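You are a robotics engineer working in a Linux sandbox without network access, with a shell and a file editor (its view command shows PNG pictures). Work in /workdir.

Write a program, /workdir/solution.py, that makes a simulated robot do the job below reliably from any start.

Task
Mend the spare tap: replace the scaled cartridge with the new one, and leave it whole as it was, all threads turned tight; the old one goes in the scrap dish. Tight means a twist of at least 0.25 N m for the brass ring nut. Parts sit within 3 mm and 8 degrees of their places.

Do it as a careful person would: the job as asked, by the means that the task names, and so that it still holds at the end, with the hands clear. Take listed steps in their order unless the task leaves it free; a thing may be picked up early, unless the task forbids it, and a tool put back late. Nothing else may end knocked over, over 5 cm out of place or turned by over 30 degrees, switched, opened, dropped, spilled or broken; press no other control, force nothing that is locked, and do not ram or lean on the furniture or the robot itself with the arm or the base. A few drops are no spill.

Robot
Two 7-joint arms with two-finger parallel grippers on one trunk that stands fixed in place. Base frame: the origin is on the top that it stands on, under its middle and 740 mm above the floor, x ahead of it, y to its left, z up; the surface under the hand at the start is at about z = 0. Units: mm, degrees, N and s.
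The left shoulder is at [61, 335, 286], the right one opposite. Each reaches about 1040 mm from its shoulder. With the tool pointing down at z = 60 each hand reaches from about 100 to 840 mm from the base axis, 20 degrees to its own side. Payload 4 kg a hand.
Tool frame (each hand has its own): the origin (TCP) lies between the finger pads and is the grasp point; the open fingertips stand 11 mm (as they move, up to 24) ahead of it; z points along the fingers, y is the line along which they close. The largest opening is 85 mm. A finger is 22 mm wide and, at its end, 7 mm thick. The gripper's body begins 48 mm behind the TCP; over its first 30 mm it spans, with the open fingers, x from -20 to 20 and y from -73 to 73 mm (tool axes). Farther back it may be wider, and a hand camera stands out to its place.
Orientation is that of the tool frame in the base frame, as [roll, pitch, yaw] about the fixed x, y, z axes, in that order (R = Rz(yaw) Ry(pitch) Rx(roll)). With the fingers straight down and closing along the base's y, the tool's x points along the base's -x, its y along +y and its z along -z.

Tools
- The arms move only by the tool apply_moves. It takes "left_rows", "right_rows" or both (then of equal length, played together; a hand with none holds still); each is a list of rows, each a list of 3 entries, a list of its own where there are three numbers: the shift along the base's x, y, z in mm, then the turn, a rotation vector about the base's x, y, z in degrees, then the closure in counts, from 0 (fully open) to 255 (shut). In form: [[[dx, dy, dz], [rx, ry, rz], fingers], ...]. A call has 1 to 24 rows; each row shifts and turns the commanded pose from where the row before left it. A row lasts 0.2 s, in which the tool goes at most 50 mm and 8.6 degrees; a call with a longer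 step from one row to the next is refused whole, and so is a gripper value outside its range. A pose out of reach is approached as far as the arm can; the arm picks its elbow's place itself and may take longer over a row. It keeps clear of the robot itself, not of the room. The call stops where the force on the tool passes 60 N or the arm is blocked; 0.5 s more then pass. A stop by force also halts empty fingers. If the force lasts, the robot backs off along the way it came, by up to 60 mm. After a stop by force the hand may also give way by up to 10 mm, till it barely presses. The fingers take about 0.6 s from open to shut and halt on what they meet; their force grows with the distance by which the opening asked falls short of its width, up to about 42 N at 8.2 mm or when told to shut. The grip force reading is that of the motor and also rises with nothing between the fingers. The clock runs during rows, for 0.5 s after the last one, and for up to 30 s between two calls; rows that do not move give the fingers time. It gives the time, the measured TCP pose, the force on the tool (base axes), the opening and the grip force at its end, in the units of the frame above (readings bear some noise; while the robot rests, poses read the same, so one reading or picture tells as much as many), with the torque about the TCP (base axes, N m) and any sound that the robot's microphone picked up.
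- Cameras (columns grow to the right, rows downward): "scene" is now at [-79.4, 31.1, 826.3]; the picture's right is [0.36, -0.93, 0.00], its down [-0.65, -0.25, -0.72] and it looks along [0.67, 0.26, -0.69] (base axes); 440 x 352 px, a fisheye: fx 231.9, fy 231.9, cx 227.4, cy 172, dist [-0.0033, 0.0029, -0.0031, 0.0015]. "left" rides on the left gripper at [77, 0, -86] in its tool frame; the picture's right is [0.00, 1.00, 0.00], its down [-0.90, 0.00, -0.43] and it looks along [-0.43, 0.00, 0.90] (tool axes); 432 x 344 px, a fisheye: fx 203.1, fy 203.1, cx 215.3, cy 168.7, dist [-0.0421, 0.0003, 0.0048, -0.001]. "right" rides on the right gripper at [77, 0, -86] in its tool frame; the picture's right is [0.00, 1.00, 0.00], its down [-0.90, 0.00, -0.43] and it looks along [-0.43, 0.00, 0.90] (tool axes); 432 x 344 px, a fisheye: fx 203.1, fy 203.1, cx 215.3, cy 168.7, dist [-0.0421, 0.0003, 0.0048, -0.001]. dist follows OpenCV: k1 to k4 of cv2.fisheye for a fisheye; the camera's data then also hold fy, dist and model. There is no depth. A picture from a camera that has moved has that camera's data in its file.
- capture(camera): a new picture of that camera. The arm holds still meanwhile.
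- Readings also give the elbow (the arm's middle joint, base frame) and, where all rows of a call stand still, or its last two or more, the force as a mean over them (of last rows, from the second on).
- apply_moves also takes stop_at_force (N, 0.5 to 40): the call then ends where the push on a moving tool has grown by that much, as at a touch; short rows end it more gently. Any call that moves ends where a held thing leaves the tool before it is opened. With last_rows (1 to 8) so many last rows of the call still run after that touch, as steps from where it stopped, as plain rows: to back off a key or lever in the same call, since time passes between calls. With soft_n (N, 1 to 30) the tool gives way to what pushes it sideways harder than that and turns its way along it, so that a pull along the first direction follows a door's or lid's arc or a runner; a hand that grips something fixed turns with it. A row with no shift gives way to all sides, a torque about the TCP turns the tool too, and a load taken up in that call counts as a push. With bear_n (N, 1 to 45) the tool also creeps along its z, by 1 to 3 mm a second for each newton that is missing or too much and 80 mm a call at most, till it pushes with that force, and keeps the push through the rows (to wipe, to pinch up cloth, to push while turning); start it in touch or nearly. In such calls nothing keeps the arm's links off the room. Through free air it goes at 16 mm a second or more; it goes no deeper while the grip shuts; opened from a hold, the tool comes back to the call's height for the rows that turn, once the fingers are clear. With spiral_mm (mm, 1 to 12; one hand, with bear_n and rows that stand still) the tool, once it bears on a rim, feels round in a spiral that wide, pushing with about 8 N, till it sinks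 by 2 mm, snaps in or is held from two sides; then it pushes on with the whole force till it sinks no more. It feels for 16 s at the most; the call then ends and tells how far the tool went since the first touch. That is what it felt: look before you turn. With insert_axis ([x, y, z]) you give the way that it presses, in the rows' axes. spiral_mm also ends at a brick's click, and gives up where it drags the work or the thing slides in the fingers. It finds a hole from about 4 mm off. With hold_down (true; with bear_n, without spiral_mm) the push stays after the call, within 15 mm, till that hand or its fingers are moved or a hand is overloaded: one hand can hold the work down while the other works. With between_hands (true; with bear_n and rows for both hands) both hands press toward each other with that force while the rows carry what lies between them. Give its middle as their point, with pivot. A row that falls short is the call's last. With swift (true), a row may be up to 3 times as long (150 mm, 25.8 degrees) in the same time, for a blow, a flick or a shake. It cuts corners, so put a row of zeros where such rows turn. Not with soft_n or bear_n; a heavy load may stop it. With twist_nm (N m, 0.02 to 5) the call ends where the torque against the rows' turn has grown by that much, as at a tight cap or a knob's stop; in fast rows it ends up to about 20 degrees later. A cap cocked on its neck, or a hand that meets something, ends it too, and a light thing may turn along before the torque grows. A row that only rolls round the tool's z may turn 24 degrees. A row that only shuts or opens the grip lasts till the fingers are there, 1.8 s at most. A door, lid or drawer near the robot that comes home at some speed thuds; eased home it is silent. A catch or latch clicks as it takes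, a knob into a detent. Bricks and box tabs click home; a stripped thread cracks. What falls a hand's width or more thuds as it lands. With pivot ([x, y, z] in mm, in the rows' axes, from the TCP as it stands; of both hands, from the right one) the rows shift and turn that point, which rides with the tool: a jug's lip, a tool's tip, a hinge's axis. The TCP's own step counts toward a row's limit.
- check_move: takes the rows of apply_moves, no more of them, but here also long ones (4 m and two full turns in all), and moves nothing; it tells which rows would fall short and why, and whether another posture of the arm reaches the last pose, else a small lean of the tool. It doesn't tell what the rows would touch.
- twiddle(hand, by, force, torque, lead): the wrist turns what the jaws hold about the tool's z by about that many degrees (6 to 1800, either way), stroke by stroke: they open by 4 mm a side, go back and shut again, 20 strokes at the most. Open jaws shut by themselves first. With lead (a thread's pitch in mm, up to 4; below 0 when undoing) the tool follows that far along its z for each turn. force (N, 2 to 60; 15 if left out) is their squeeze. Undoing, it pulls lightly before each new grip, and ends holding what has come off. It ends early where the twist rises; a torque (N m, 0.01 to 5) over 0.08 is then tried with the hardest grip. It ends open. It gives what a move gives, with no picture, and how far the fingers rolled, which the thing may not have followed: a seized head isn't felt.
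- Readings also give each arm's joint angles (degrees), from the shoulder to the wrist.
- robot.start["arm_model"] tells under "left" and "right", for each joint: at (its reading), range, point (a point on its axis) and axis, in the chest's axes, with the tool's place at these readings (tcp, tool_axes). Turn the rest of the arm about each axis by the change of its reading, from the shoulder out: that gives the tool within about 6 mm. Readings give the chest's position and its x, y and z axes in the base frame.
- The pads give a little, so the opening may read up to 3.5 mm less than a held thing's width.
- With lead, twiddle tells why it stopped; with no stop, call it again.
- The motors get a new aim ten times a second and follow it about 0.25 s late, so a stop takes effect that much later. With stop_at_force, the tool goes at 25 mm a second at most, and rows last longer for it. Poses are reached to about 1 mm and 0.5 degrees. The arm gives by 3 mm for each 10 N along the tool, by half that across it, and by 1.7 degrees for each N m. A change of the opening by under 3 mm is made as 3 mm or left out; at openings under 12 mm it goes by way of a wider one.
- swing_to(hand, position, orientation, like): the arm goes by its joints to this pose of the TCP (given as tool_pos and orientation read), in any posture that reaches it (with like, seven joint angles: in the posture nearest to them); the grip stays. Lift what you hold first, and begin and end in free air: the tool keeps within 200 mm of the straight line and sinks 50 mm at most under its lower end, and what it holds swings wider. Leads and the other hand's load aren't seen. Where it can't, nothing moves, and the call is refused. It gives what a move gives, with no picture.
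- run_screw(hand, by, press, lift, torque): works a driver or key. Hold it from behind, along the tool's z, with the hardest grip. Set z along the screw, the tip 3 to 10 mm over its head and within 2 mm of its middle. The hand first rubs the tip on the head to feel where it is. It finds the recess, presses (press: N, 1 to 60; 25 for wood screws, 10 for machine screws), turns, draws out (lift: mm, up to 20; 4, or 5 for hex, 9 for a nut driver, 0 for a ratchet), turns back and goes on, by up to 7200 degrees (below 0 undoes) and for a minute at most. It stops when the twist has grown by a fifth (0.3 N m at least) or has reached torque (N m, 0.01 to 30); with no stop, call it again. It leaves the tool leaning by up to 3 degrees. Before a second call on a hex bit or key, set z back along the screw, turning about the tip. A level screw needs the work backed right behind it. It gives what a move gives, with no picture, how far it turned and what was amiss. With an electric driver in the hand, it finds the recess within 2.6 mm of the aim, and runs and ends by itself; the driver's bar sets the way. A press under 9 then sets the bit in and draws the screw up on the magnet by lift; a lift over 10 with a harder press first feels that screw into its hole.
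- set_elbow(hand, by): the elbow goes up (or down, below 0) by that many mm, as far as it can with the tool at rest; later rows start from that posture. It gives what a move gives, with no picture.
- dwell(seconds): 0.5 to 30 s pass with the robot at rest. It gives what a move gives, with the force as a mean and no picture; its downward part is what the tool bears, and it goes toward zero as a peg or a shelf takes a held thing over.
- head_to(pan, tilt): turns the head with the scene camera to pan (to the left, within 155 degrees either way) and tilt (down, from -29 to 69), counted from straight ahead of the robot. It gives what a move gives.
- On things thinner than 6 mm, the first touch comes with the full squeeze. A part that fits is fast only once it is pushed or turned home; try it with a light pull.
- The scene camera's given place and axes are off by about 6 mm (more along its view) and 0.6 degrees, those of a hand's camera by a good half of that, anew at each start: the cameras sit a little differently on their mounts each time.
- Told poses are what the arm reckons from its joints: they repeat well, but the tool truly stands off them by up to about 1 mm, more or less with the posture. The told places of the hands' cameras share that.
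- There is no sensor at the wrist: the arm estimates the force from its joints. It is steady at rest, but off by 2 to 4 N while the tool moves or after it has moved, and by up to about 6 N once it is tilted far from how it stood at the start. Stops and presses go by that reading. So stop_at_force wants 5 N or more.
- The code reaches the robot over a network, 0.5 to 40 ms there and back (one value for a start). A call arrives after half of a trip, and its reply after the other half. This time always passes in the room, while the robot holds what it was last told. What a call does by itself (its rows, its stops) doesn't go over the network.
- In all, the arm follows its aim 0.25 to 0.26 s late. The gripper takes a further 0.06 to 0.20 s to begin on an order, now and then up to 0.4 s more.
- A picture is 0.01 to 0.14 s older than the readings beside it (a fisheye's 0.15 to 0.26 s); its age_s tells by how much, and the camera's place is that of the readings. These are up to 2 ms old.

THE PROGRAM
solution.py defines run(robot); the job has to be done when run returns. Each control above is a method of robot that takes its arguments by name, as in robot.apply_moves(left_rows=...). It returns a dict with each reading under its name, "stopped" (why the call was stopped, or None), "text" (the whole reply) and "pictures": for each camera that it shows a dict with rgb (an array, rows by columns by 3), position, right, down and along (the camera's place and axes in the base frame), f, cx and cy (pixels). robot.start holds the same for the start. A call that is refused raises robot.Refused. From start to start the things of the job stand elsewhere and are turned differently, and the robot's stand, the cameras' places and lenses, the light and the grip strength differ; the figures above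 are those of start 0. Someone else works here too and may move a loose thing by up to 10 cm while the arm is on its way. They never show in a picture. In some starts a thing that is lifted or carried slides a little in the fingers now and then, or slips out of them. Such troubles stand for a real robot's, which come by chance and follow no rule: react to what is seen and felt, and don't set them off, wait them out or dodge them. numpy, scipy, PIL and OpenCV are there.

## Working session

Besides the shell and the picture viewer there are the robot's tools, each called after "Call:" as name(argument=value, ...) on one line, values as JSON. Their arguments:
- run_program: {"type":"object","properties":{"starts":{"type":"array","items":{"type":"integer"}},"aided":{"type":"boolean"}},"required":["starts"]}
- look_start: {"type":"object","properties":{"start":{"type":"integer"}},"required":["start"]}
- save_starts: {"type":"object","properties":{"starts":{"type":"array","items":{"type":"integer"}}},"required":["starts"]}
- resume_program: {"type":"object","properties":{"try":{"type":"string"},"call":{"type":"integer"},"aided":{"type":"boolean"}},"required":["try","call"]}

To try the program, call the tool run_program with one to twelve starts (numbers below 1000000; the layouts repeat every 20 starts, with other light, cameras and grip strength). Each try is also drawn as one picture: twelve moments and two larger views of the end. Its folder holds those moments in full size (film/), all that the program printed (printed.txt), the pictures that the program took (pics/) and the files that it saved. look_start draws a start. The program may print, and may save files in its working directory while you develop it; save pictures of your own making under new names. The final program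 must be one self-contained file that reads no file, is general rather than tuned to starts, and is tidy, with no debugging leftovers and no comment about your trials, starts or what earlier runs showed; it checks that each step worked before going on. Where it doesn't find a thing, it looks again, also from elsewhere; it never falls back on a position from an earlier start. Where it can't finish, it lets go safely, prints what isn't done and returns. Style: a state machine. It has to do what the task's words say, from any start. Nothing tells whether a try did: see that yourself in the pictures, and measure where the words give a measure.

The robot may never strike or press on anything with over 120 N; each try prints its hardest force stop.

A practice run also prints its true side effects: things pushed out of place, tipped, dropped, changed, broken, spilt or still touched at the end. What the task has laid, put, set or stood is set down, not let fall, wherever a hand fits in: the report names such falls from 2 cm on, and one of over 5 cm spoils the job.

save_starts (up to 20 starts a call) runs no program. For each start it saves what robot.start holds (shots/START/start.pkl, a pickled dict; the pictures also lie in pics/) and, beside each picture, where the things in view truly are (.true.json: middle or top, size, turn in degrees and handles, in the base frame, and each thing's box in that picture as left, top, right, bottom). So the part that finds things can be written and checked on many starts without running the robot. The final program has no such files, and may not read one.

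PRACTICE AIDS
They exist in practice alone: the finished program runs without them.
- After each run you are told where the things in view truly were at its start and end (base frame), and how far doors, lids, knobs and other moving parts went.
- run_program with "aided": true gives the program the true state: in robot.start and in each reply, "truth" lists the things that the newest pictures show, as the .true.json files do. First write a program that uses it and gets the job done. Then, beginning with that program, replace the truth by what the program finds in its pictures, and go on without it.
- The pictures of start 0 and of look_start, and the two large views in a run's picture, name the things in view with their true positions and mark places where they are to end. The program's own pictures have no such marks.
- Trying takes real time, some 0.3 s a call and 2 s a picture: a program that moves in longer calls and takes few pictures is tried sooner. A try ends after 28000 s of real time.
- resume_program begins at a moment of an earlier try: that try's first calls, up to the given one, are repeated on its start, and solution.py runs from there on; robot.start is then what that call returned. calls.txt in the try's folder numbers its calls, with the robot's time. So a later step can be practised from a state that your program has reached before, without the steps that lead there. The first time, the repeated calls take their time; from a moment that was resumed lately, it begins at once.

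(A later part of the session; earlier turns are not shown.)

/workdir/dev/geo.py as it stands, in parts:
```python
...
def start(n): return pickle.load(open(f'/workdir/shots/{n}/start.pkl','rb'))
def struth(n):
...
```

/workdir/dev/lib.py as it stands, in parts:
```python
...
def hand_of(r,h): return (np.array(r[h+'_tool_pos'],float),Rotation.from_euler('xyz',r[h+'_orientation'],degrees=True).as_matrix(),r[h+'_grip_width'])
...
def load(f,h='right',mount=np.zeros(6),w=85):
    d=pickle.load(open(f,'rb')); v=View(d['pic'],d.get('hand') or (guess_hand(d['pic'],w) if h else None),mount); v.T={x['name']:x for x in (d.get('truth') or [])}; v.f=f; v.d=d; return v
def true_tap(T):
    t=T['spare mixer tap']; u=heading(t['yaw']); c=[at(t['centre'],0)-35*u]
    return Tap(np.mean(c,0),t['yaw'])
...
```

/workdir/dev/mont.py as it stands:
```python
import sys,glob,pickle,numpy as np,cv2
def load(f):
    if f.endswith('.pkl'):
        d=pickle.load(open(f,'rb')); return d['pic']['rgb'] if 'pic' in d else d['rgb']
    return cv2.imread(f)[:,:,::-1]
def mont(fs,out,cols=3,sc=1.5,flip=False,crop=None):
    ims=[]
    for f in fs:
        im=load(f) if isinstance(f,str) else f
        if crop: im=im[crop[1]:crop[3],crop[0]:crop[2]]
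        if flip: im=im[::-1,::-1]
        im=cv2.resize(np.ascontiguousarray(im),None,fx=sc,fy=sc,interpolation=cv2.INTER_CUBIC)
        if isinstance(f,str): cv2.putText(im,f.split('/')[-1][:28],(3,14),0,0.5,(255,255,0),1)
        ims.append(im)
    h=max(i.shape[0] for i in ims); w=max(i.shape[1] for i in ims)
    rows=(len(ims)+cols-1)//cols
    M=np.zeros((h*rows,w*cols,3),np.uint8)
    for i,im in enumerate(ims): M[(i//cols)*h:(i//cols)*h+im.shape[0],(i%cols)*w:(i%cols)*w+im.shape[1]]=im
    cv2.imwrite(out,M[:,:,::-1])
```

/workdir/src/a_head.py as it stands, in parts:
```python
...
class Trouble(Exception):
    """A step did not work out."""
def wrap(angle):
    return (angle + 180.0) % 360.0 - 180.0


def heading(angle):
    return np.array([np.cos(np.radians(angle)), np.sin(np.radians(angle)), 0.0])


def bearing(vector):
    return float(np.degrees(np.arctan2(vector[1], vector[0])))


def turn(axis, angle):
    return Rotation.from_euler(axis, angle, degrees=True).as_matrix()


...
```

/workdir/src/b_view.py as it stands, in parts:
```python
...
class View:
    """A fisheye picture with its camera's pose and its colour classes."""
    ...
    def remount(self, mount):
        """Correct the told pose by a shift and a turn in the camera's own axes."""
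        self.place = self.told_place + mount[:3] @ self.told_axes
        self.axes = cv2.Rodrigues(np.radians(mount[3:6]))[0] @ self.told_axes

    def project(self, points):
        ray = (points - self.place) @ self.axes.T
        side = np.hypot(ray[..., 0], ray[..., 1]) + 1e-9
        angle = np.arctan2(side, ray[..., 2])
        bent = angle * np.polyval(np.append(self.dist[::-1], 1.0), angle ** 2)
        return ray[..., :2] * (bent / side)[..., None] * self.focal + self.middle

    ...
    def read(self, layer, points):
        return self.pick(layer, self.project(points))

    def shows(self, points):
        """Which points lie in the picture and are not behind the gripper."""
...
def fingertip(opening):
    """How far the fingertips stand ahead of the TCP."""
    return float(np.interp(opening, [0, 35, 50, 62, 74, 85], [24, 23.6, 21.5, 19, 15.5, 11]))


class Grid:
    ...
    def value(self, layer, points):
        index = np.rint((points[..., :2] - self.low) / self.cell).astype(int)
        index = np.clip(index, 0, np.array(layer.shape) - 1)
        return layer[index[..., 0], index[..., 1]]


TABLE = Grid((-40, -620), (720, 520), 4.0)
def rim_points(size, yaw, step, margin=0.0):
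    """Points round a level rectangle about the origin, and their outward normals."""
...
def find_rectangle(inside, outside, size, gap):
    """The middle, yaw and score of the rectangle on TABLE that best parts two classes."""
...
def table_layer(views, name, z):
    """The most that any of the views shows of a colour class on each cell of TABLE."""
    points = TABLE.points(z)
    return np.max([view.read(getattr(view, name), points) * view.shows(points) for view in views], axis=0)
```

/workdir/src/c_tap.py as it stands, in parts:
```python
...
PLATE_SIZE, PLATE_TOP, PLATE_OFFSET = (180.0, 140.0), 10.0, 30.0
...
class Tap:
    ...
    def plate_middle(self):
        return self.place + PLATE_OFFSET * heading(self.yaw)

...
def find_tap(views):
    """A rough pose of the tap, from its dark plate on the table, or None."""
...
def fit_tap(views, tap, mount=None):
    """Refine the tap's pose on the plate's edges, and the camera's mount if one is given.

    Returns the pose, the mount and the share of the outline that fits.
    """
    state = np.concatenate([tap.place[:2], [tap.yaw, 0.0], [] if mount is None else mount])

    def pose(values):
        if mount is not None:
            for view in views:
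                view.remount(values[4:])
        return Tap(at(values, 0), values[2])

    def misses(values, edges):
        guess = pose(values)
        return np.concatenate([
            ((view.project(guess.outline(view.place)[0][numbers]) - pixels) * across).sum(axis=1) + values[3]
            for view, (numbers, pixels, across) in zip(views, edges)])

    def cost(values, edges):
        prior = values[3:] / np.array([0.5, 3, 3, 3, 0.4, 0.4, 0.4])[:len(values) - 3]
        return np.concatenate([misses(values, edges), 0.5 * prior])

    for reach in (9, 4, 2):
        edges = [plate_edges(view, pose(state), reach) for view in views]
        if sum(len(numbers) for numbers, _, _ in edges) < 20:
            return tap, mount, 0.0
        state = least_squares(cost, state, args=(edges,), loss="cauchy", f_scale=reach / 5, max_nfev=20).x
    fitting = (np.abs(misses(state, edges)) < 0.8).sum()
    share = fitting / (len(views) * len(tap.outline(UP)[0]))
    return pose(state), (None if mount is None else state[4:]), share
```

```bash
cd /workdir/dev && sed -i 's/^PLATE_SIZE, PLATE_TOP, PLATE_OFFSET = .*/PLATE_SIZE, PLATE_TOP, PLATE_OFFSET = (180.0, 140.0), 8.0, 30.0/' ../src/c_tap.py && cat > t6.py <<'EOF'
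import lib; from lib import *
def dots(v,c,r=18):
    u=v.project(c); Y,X=np.mgrid[:v.rgb.shape[0],:v.rgb.shape[1]]; m=np.hypot(X-u[0],Y-u[1])<r; o=[]
    for L in (v.rgb@np.array([1,-1.3,0.3]),v.rgb@np.array([-0.6,-0.4,1])):
        L=cv2.GaussianBlur(L,(0,0),1); j=np.unravel_index(np.where(m,L,-999).argmax(),L.shape); k=np.hypot(X-j[1],Y-j[0])<5; base=np.median(L[m]); w=np.clip(L-(base+L[j])/2,0,None)*k
        o.append([(X*w).sum()/w.sum(),(Y*w).sum()/w.sum()])
    return np.array(o)
for n in (1,5,8):
    vs=[load(f,w=85 if i<3 else 55) for i,f in enumerate(sorted(glob.glob(f'/workdir/runs/016_start{n}/snap*.pkl'))[4:])]
    t,m,sh=fit_tap(vs[:4],true_tap(vs[0].T),np.zeros(6))
    for v in vs: v.remount(m)
    D=[dots(v,at(t.place,160),12) for v in vs[:5]]
    for k in (0,1):
        f=lambda p:np.concatenate([v.project(p)-d[k] for v,d in zip(vs[:5],D)])
        r=least_squares(f,at(t.place,160)); q=r.x-t.place; print(n,k,'world',q,'tapframe',q@turn('z',t.yaw),r.fun)
EOF
python3 t6.py; grep -h "handle\|dome" ../runs/016_start*/printed.txt | cut -c1-100
```

```text
1 0 world [ -3.04  -1.74 154.41] tapframe [ -0.07  -3.5  154.41] [-0.32 -0.08 -0.09 -0.38 -0.75 -0.22 -0.04  0.   -0.38  0.19]
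1 1 world [  3.7    2.31 154.47] tapframe [ -0.08   4.36 154.47] [-0.42 -0.16 -0.02 -0.14 -0.87 -0.17 -0.07  0.03 -0.27  0.15]
5 0 world [ -4.04   0.88 154.52] tapframe [ -0.07  -4.14 154.52] [ 0.02 -0.06  0.14 -0.09  0.17  0.09 -0.09 -0.19  0.12  0.11]
5 1 world [  3.84  -0.75 154.35] tapframe [ -0.03   3.92 154.35] [ 0.03 -0.42  0.16  0.08  0.08  0.02 -0.1  -0.24  0.27  0.3 ]
8 0 world [ -3.63   1.8  153.71] tapframe [  0.05  -4.05 153.71] [-0.11  0.27 -0.19 -0.2   0.09 -0.   -0.03 -0.03 -0.05 -0.07]
8 1 world [  3.56  -1.77 153.86] tapframe [ -0.04   3.98 153.86] [-0.08  0.27  0.21  0.2  -0.02  0.09 -0.1  -0.1  -0.08 -0.13]
handle p [261.1, -44.4, 156.2] F [-3.3, -1.5, 1.4] Tz -0.01 w 47.9  
dome p [261.7, -43.7, 125.0] F [-3.0, 1.1, 4.6] Tz 0.28 w 52.0  
dome p [261.9, -43.8, 124.2] F [-1.1, -0.9, 0.2] Tz 0.16 w 52.0  
dome p [261.9, -43.5, 123.7] F [0.9, -0.4, -0.4] Tz 0.3 w 52.0  
handle p [436.3, 25.3, 156.5] F [-3.6, 2.2, -0.7] Tz -0.09 w 47.9  
dome p [436.5, 25.1, 124.6] F [-0.9, 0.1, 2.4] Tz 0.01 w 51.1  
dome p [437.2, 25.7, 123.9] F [0.0, -0.6, -1.3] Tz 0.02 w 51.1  
dome p [436.7, 25.5, 123.5] F [-0.4, 0.1, -0.7] Tz 0.05 w 51.1  
handle p [366.8, 29.0, 156.6] F [3.2, 0.7, -1.0] Tz 0.17 w 48.0  
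dome p [366.3, 27.8, 124.5] F [-0.2, -2.1, -0.6] Tz 0.11 w 51.5  
dome p [367.0, 28.9, 124.2] F [0.4, -1.0, -0.4] Tz 0.29 w 51.5  
dome p [366.4, 28.3, 124.3] F [-0.1, 1.9, -0.6] Tz 0.1 w 51.1  
```

```bash
cd /workdir && df -h . | tail -1 && ls runs/016_start1/pics | head -12 && python3 - <<'EOF'
s=open('src/c_tap.py').read()
s=s.replace('''    Returns the pose, the mount and the share of the outline that fits.
''','''    Returns the pose, or None if the edges do not bear it out, and the mount.
''')
s=s.replace("            return tap, mount, 0.0\n","            return None, mount\n")
s=s[:s.index("    fitting = (np.abs")]+'''    fitting = np.abs(misses(state, edges)) < 0.8
    normals = rim_points(PLATE_SIZE, 0, 5.0, 8.0)[1][np.concatenate([numbers for numbers, _, _ in edges]).astype(int)]
    if np.abs(normals[fitting, :2]).sum(axis=0).min() < 8 * len(views) or fitting.mean() < 0.7:
        return None, mount
    return pose(state), (None if mount is None else state[4:])

'''
open('src/c_tap.py','w').write(s)
EOF
cat > src/d_parts.py <<'EOF'

# ---------------------------------------------------------------- loose things

@dataclass(frozen=True)
class Part:
    name: str
    width: float    # across the jaws
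    height: float
    hold: float     # the TCP's height over its foot
    seat: float     # its foot's height in the whole tap


HANDLE = Part("handle", 48, 36, 25, 131)
DOME = Part("dome cover", 52, 38, 32, 92)
NUT = Part("ring nut", 47, 26, 25, 96)
OLD = Part("scaled cartridge", 35, 66, 49.5, 80)
NEW = Part("new cartridge", 35, 66, 44, 80)

LEVER_LENGTH = 93.0
DISH_SIZE, DISH_RIM, DISH_FLOOR = (130.0, 110.0), 25.0, 4.0


@dataclass
class Pose:
    """A part's foot, and how it lies: pitched from upright toward the yaw."""
    foot: np.ndarray
    yaw: float = 0.0
    pitch: float = 0.0

    def axes(self):
        return turn("z", self.yaw) @ turn("y", self.pitch)

    def along(self, height):
        return self.foot + height * self.axes()[:, 2]


def find_dish(views):
    """The pose of the red dish, or None."""
    red = table_layer(views, "red", DISH_RIM - 5)
    score, middle, yaw = find_rectangle(red, 1.0 - red, DISH_SIZE, 9.0)
    return Pose(at(middle, DISH_FLOOR), yaw) if score > 0.35 else None

EOF
cat > src/e_room.py <<'EOF'

# ---------------------------------------------------------------- room for the hand

SHOULDER = np.array([61.0, -335.0, 286.0])
WRIST_BACK, WRIST_NEAR, WRIST_FAR = 310.0, 270.0, 700.0
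ROLL_RANGE = 140.0
TRAVEL = 215.0


def tool_axes(phi, tilt=0.0):
    """The tool with its camera toward phi, and its wrist leaning that way by tilt."""
    return turn("z", phi + 180) @ turn("y", -tilt) @ np.diag([-1.0, 1.0, -1.0])


def outward(place):
    return bearing(place - SHOULDER)


def unwound(phi, place):
    """The same direction, counted as the wrist can roll to it at this place."""
    return outward(place) + wrap(phi - outward(place))


def in_reach(place, phi, tilt=0.0):
    wrist = place - WRIST_BACK * tool_axes(phi, tilt)[:, 2]
    span = np.linalg.norm(wrist - SHOULDER)
    return WRIST_NEAR < span < WRIST_FAR and abs(wrap(phi - outward(wrist))) < ROLL_RANGE


def hand_points(opening):
    """Points on the outside of the gripper, its camera and the wrist, in tool axes."""
    half, tip = opening / 2, fingertip(opening - 25)
    rings = [(11, half, tip), (11, half + 9, tip), (11, half + 16, -10), (20, half + 31, -35), (20, 73, -60)]
    points = [(sx * x, sy * y, z) for x, y, z in rings for sx in (-1, 1) for sy in (-1, 1)]
    points += [(x, y, -78) for x in (55, 80, 108) for y in (-25, 0, 25)]
    points += [(*(55 * heading(angle)[:2]), z) for z in range(-100, -380, -45) for angle in range(0, 360, 60)]
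    return np.array(points, float)


class Room:
    """How high things stand on the table, and how far the hand keeps from them."""

    LEVELS = np.array([0.0, 22.0, 45.0, 75.0, 110.0, 150.0, 200.0, 270.0])

    def __init__(self, bare, tap, dish, parts):
        taken = (~bare).astype(np.uint8)
        large = cv2.morphologyEx(taken, cv2.MORPH_OPEN, np.ones((39, 39), np.uint8))
        large = cv2.dilate(large, np.ones((13, 13), np.uint8)) & taken
        depth = cv2.distanceTransform(large, cv2.DIST_L2, 5) * TABLE.cell
        self.height = np.maximum(20.0 * taken, np.minimum(265.0, 30.0 * large + 3.0 * depth))
        self.add_box(tap.plate_middle(), tap.yaw, PLATE_SIZE, PLATE_TOP)
        self.add_box(tap.place + 52 * heading(tap.yaw), tap.yaw, (160, 36), 95)
        self.add_box(tap.place, tap.yaw, (58, 58), 148)
        if dish is not None:
            self.add_box(dish.foot, dish.yaw, DISH_SIZE, DISH_RIM)
        for part, pose in parts.items():
            span = part.width if pose.pitch % 180 == 0 else max(part.width, part.height)
            self.add_box(pose.along(part.height / 2), pose.yaw, (span, part.width), part.height + 8)
            if part is HANDLE:
                self.add_box(pose.foot + LEVER_LENGTH / 2 * heading(pose.yaw), pose.yaw, (LEVER_LENGTH, 24), 36)
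        self.gaps = np.dstack([
            np.minimum(cv2.distanceTransform((self.height <= level).astype(np.uint8), cv2.DIST_L2, 5), 100) * TABLE.cell
            for level in self.LEVELS])

    def add_box(self, middle, yaw, size, height):
        local = np.abs((TABLE.xy - middle[:2]) @ turn("z", yaw)[:2, :2])
        inside = (local <= np.array(size) / 2).all(axis=2)
        self.height[inside] = np.maximum(self.height[inside], height)

    def gap(self, points):
        """The least level distance of these points from what stands as high as they do."""
        level = np.maximum(np.searchsorted(self.LEVELS, points[..., 2]) - 1, 0)
        gaps = np.take_along_axis(TABLE.value(self.gaps, points), level[..., None], -1)
        return gaps[..., 0].min(axis=-1)

    def hand_gap(self, places, phi, tilt, opening):
        return self.gap(places[..., None, :] + hand_points(opening) @ tool_axes(phi, tilt).T)

    def free_spot(self, part, tilt, near, lever=None):
        """Where to stand a part so that it is easy to take up again: a TCP place and phi.

        lever is the direction of the handle's lever, counted from phi.
        """
        spots = TABLE.points(part.hold)[::3, ::3].reshape(-1, 3)
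        span = np.linalg.norm((spots - SHOULDER)[:, :2], axis=1)
        spots = spots[(span > 300) & (span < 620) & (spots[:, 0] > 120)]
        way = near + np.linspace(0, 1, 12)[:, None] * (spots[:, None] - near)
        room = np.minimum(self.gap(spots[:, None] * [1, 1, 0]) - part.width / 2 - 30,
                          self.gap(way * [1, 1, 0] + 160 * UP) - 45)
        worth = np.minimum(room, 25) - 0.03 * np.linalg.norm((spots - near)[:, :2], axis=1)
        order = np.argsort(-worth)[:400]
        spots, worth = spots[order], worth[order]
        phis = np.arange(0.0, 360.0, 15.0)
        fit = np.array([np.minimum(self.hand_gap(spots, phi, 0, 80), 35) for phi in phis])
        fit = np.minimum(fit, np.roll(fit, 6, axis=0)) if lever is None else fit
        choices = []
        for k, phi in enumerate(phis):
            room = np.minimum(fit[k], self.hand_gap(spots, phi, tilt, part.width + 15))
            twist = np.abs(wrap(phi - np.array([outward(spot) for spot in spots])))
            if lever is not None:
                bar = np.array([50.0, 75.0, 100.0])[:, None] * heading(phi + lever)
                room = np.minimum(room, self.gap(spots[:, None] * [1, 1, 0] + bar) - 20)
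                twist = np.abs(wrap(phi + lever + 180 - np.array([outward(spot) for spot in spots])))
            total = worth + room - 0.03 * twist - 2.0 * np.maximum(twist - 100, 0)
            choices += [(total[i], room[i], spots[i], phi) for i in np.flatnonzero(room > 8)]
        for _, _, spot, phi in sorted(choices, key=lambda choice: -choice[0]):
            if in_reach(spot, phi, tilt) and in_reach(at(spot, TRAVEL), phi, tilt):
                return spot, phi
        raise Trouble(f"there is no free place for the {part.name}")


def bare_table(views):
    """The cells of TABLE that some view shows as bare wood."""
    bare = (cv2.GaussianBlur(table_layer(views, "wood", 0).astype(np.float32), (0, 0), 0.8) > 0.5).astype(np.uint8)
    return cv2.morphologyEx(bare, cv2.MORPH_OPEN, np.ones((5, 5), np.uint8)) > 0

EOF
python3 - <<'EOF'
s=open('/workdir/src/b_view.py').read()
s=s.replace("index = np.clip(index, 0, np.array(layer.shape) - 1)","index = np.clip(index, 0, np.array(layer.shape[:2]) - 1)")
open('/workdir/src/b_view.py','w').write(s)
EOF
cat > dev/t7.py <<'EOF'
from lib import *
from geo import top as top0
ims=[]
for n in range(20):
    s=start(n); T=struth(n); tt=true_tap(T); t0=time.time()
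    vs=[View(s['pictures']['scene'])]+[View(s['pictures'][h],hand_of(s,h)) for h in('left','right')]
    tap=find_tap(vs); dish=find_dish(vs); bare=bare_table(vs)
    parts={NEW:Pose(at(T['new cartridge']['centre'],8))}
    o=[]
    for p in (HANDLE,DOME,NUT):
        r=Room(bare,tap,dish,parts)
        try:
            sp,phi=r.free_spot(p,0,tap.place,180 if p is HANDLE else None); parts[p]=Pose(at(sp,0),phi+180); o.append((*sp[:2].astype(int).tolist(),int(wrap(phi-outward(sp)))))
        except Trouble as e: o.append(None)
    r=Room(bare,tap,dish,parts)
    print(n,(tap.place-tt.place)[:2].round(),wrap(tap.yaw-tt.yaw),(dish.foot[:2]-T['scrap dish']['centre'][:2]).round(),o,round(time.time()-t0,1))
    im=vs[0].read(vs[0].rgb,TABLE.points(0))*0.6; im[...,2]+=np.where(r.height>0,50+r.height*0.5,0)
    for p in (HANDLE,DOME,NUT):
        if p in parts: im[np.linalg.norm(TABLE.xy-parts[p].foot[:2],axis=2)<24]={HANDLE:(255,255,255),DOME:(0,255,255),NUT:(255,255,0)}[p]
    ims.append(np.clip(im,0,255).astype(np.uint8))
mont(ims,'/workdir/pics/a.png',5,1.3,True)
EOF
cd dev; rm -f ../pics/a.png; python3 t7.py
```

```text
/dev/vda        252G  1.6G   80G   2% /
000_left.json
000_left.png
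000_right.json
000_right.png
000_scene.json
000_scene.png
003_left.json
003_left.png
006_left.json
006_left.png
008_left.json
008_left.png
0 [-1. -1.] -2.0 [-6.  4.] [(128, 124, -6), (380, -68, 5), (380, 136, 4)] 0.9
1 [ 0. -2.] -1.0 [12. 10.] [(200, 112, -12), (392, 40, -3), (128, 196, 7)] 0.9
2 [-1. -3.] 0.0 [ 0. -4.] [(164, 124, -2), (452, -260, 4), (536, -344, 1)] 0.8
3 [ 3. -4.] 2.0 [-1.  0.] [(128, 208, -22), (404, -368, 5), (536, -416, -5)] 0.8
4 [ 1. -2.] -1.0 [0. 3.] [(416, 16, 0), (308, 220, 8), (152, 184, 9)] 0.8
5 [-3.  4.] 1.0 [ 7. 13.] [(284, 76, -1), (260, -92, -5), (224, 172, 2)] 0.8
6 [ 0. -5.] -1.0 [-3.  1.] [(296, 100, -1), (356, 208, -1), (188, -44, 8)] 0.8
7 [ 1. -6.] 0.0 [-3. -4.] [(332, -104, 4), (332, 100, -13), (128, 136, 8)] 0.8
8 [ 2. -1.] 1.0 [ 1. -4.] [(224, 88, 6), (380, 196, 0), (476, -368, -10)] 0.8
9 [-3. -4.] 1.0 [-2.  4.] [(236, -32, 0), (236, 124, 5), (140, 28, 12)] 0.8
10 [-2. -1.] 2.0 [-4.  2.] [(140, 88, -4), (212, 208, 0), (500, -260, 5)] 0.9
11 [-1. -2.] 1.0 [  6. -29.] [(128, 148, -7), (236, 220, 2), (368, 196, -29)] 0.9
12 [-0. -0.] 2.0 [-4.  2.] [(200, 88, 3), (416, 148, 66), (176, 208, -3)] 0.9
13 [1. 2.] -3.0 [  7. -12.] [(212, 136, -12), (320, 196, -3), (452, -236, 0)] 0.9
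14 [ 4. -2.] -4.0 [ 6. -5.] [(140, 124, -5), (356, 184, -30), (128, 244, 6)] 0.9
15 [-0. -2.] 1.0 [ 3. 11.] [(380, -20, 0), (356, 136, 2), (128, 160, 7)] 0.9
16 [5. 2.] 0.0 [ 4. 17.] [(392, -80, -7), (224, 184, 2), (128, 124, -6)] 0.9
17 [-1. -5.] -1.0 [-5. -4.] [(212, -68, 0), (224, 52, -7), (164, 160, -3)] 0.9
18 [ 1. -1.] 2.0 [2. 1.] [(392, 88, 23), (440, -332, 0), (536, -392, 21)] 0.9
19 [-2. -4.] -1.0 [0. 2.] [(236, 16, -3), (260, 136, 7), (140, 88, -4)] 0.9
```

View /workdir/pics/a.png

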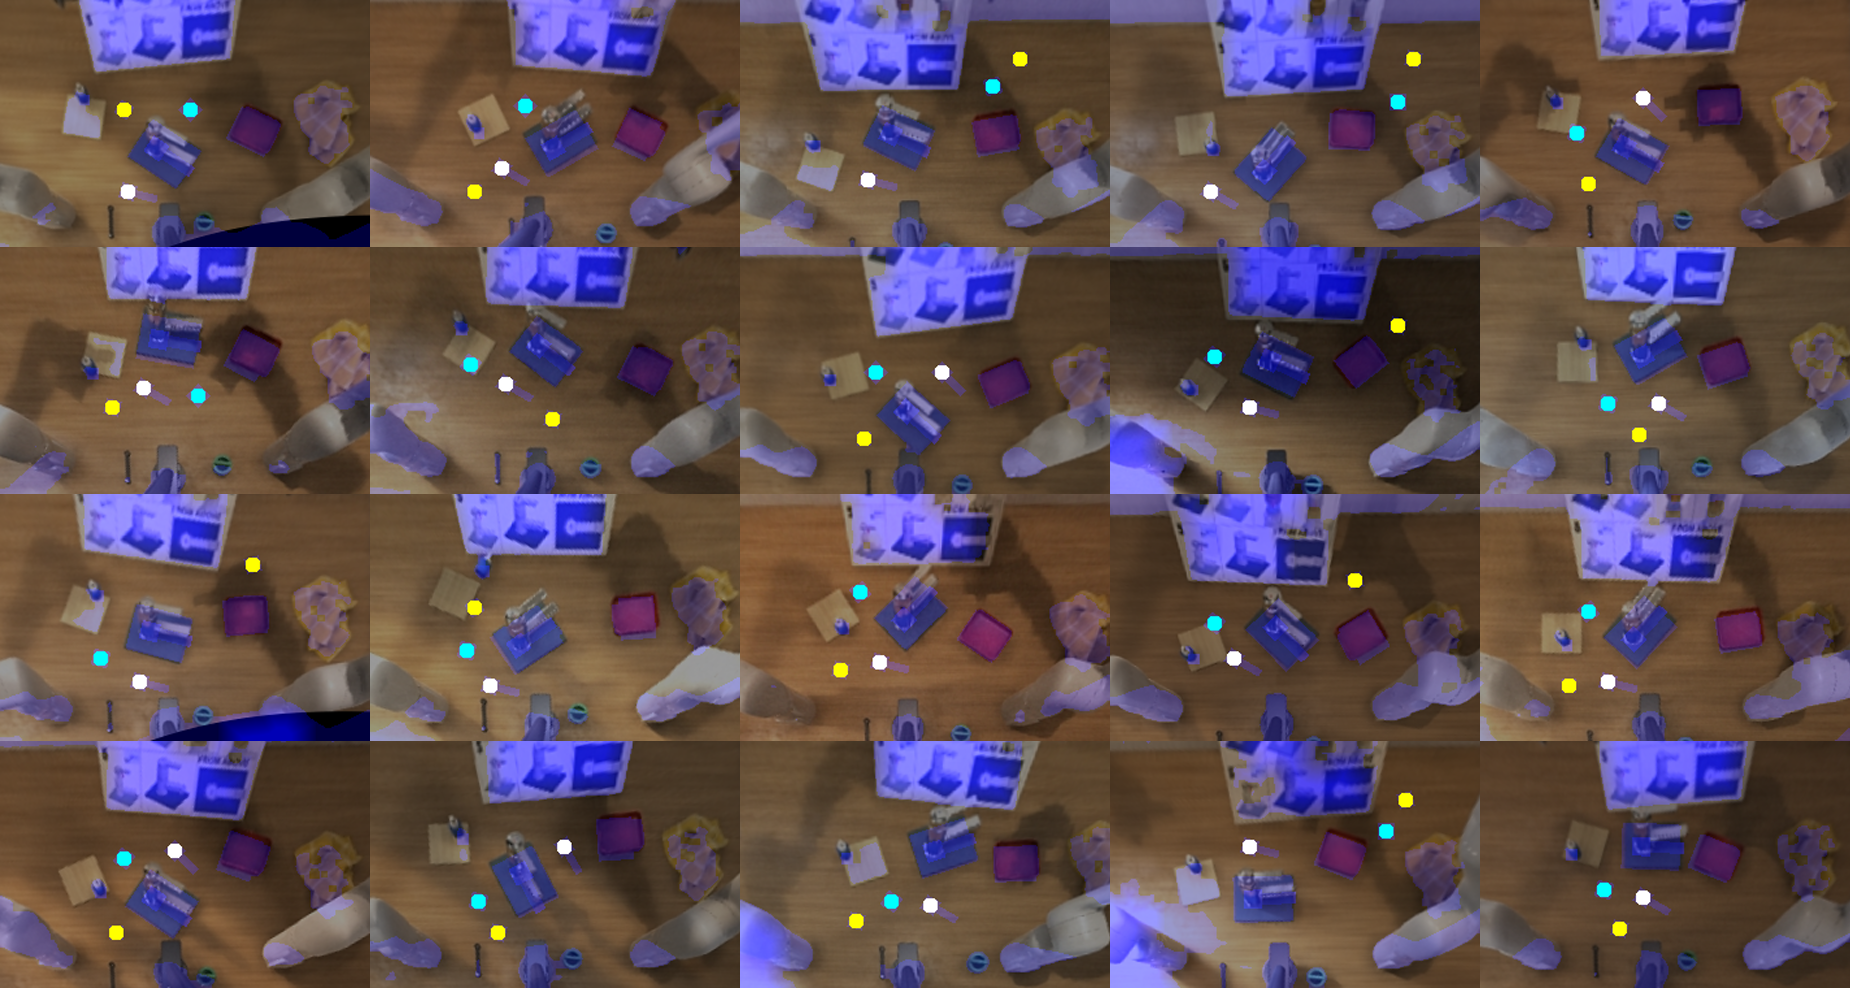

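```bash
cd /workdir && python3 - <<'EOF'
s=open('src/e_room.py').read()
s=s[:s.index('def bare_table')]+'''def bare_in(view):
    """Which cells of TABLE this view shows, and which of them look like the wood around them."""
    points = TABLE.points(0)
    seen = view.shows(points)
    wood = (view.read(view.wood, points) > 0.5) & seen
    ruddy = view.read(view.ruddy, points)
    usual = ruddy
    for _ in range(2):
        weight = (wood & (ruddy > usual - 0.04)).astype(np.float32)
        usual = cv2.GaussianBlur(ruddy * weight, (0, 0), 20) / (cv2.GaussianBlur(weight, (0, 0), 20) + 1e-4)
    bare = wood & (ruddy > usual - 0.075)
    return seen, cv2.erode((bare | ~seen).astype(np.uint8), np.ones((3, 3), np.uint8)).astype(bool) & seen


def bare_table(views):
    """The cells of TABLE that most views show as bare wood."""
    seen, bare = np.sum([bare_in(view) for view in views], axis=0)
    bare = (bare >= np.maximum(0.5 * seen, 1)).astype(np.uint8)
    return cv2.morphologyEx(cv2.medianBlur(bare, 3), cv2.MORPH_OPEN, np.ones((5, 5), np.uint8)) > 0

'''
open('src/e_room.py','w').write(s)
EOF
cd dev; rm -f ../pics/a.png; python3 t7.py | cut -c1-200 | awk '{print $1,$(NF-9),$(NF-8),$(NF-7),$(NF-6),$(NF-5),$(NF-4),$(NF-3),$(NF-2),$(NF-1)}' | grep -c None
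```

```text
0
```

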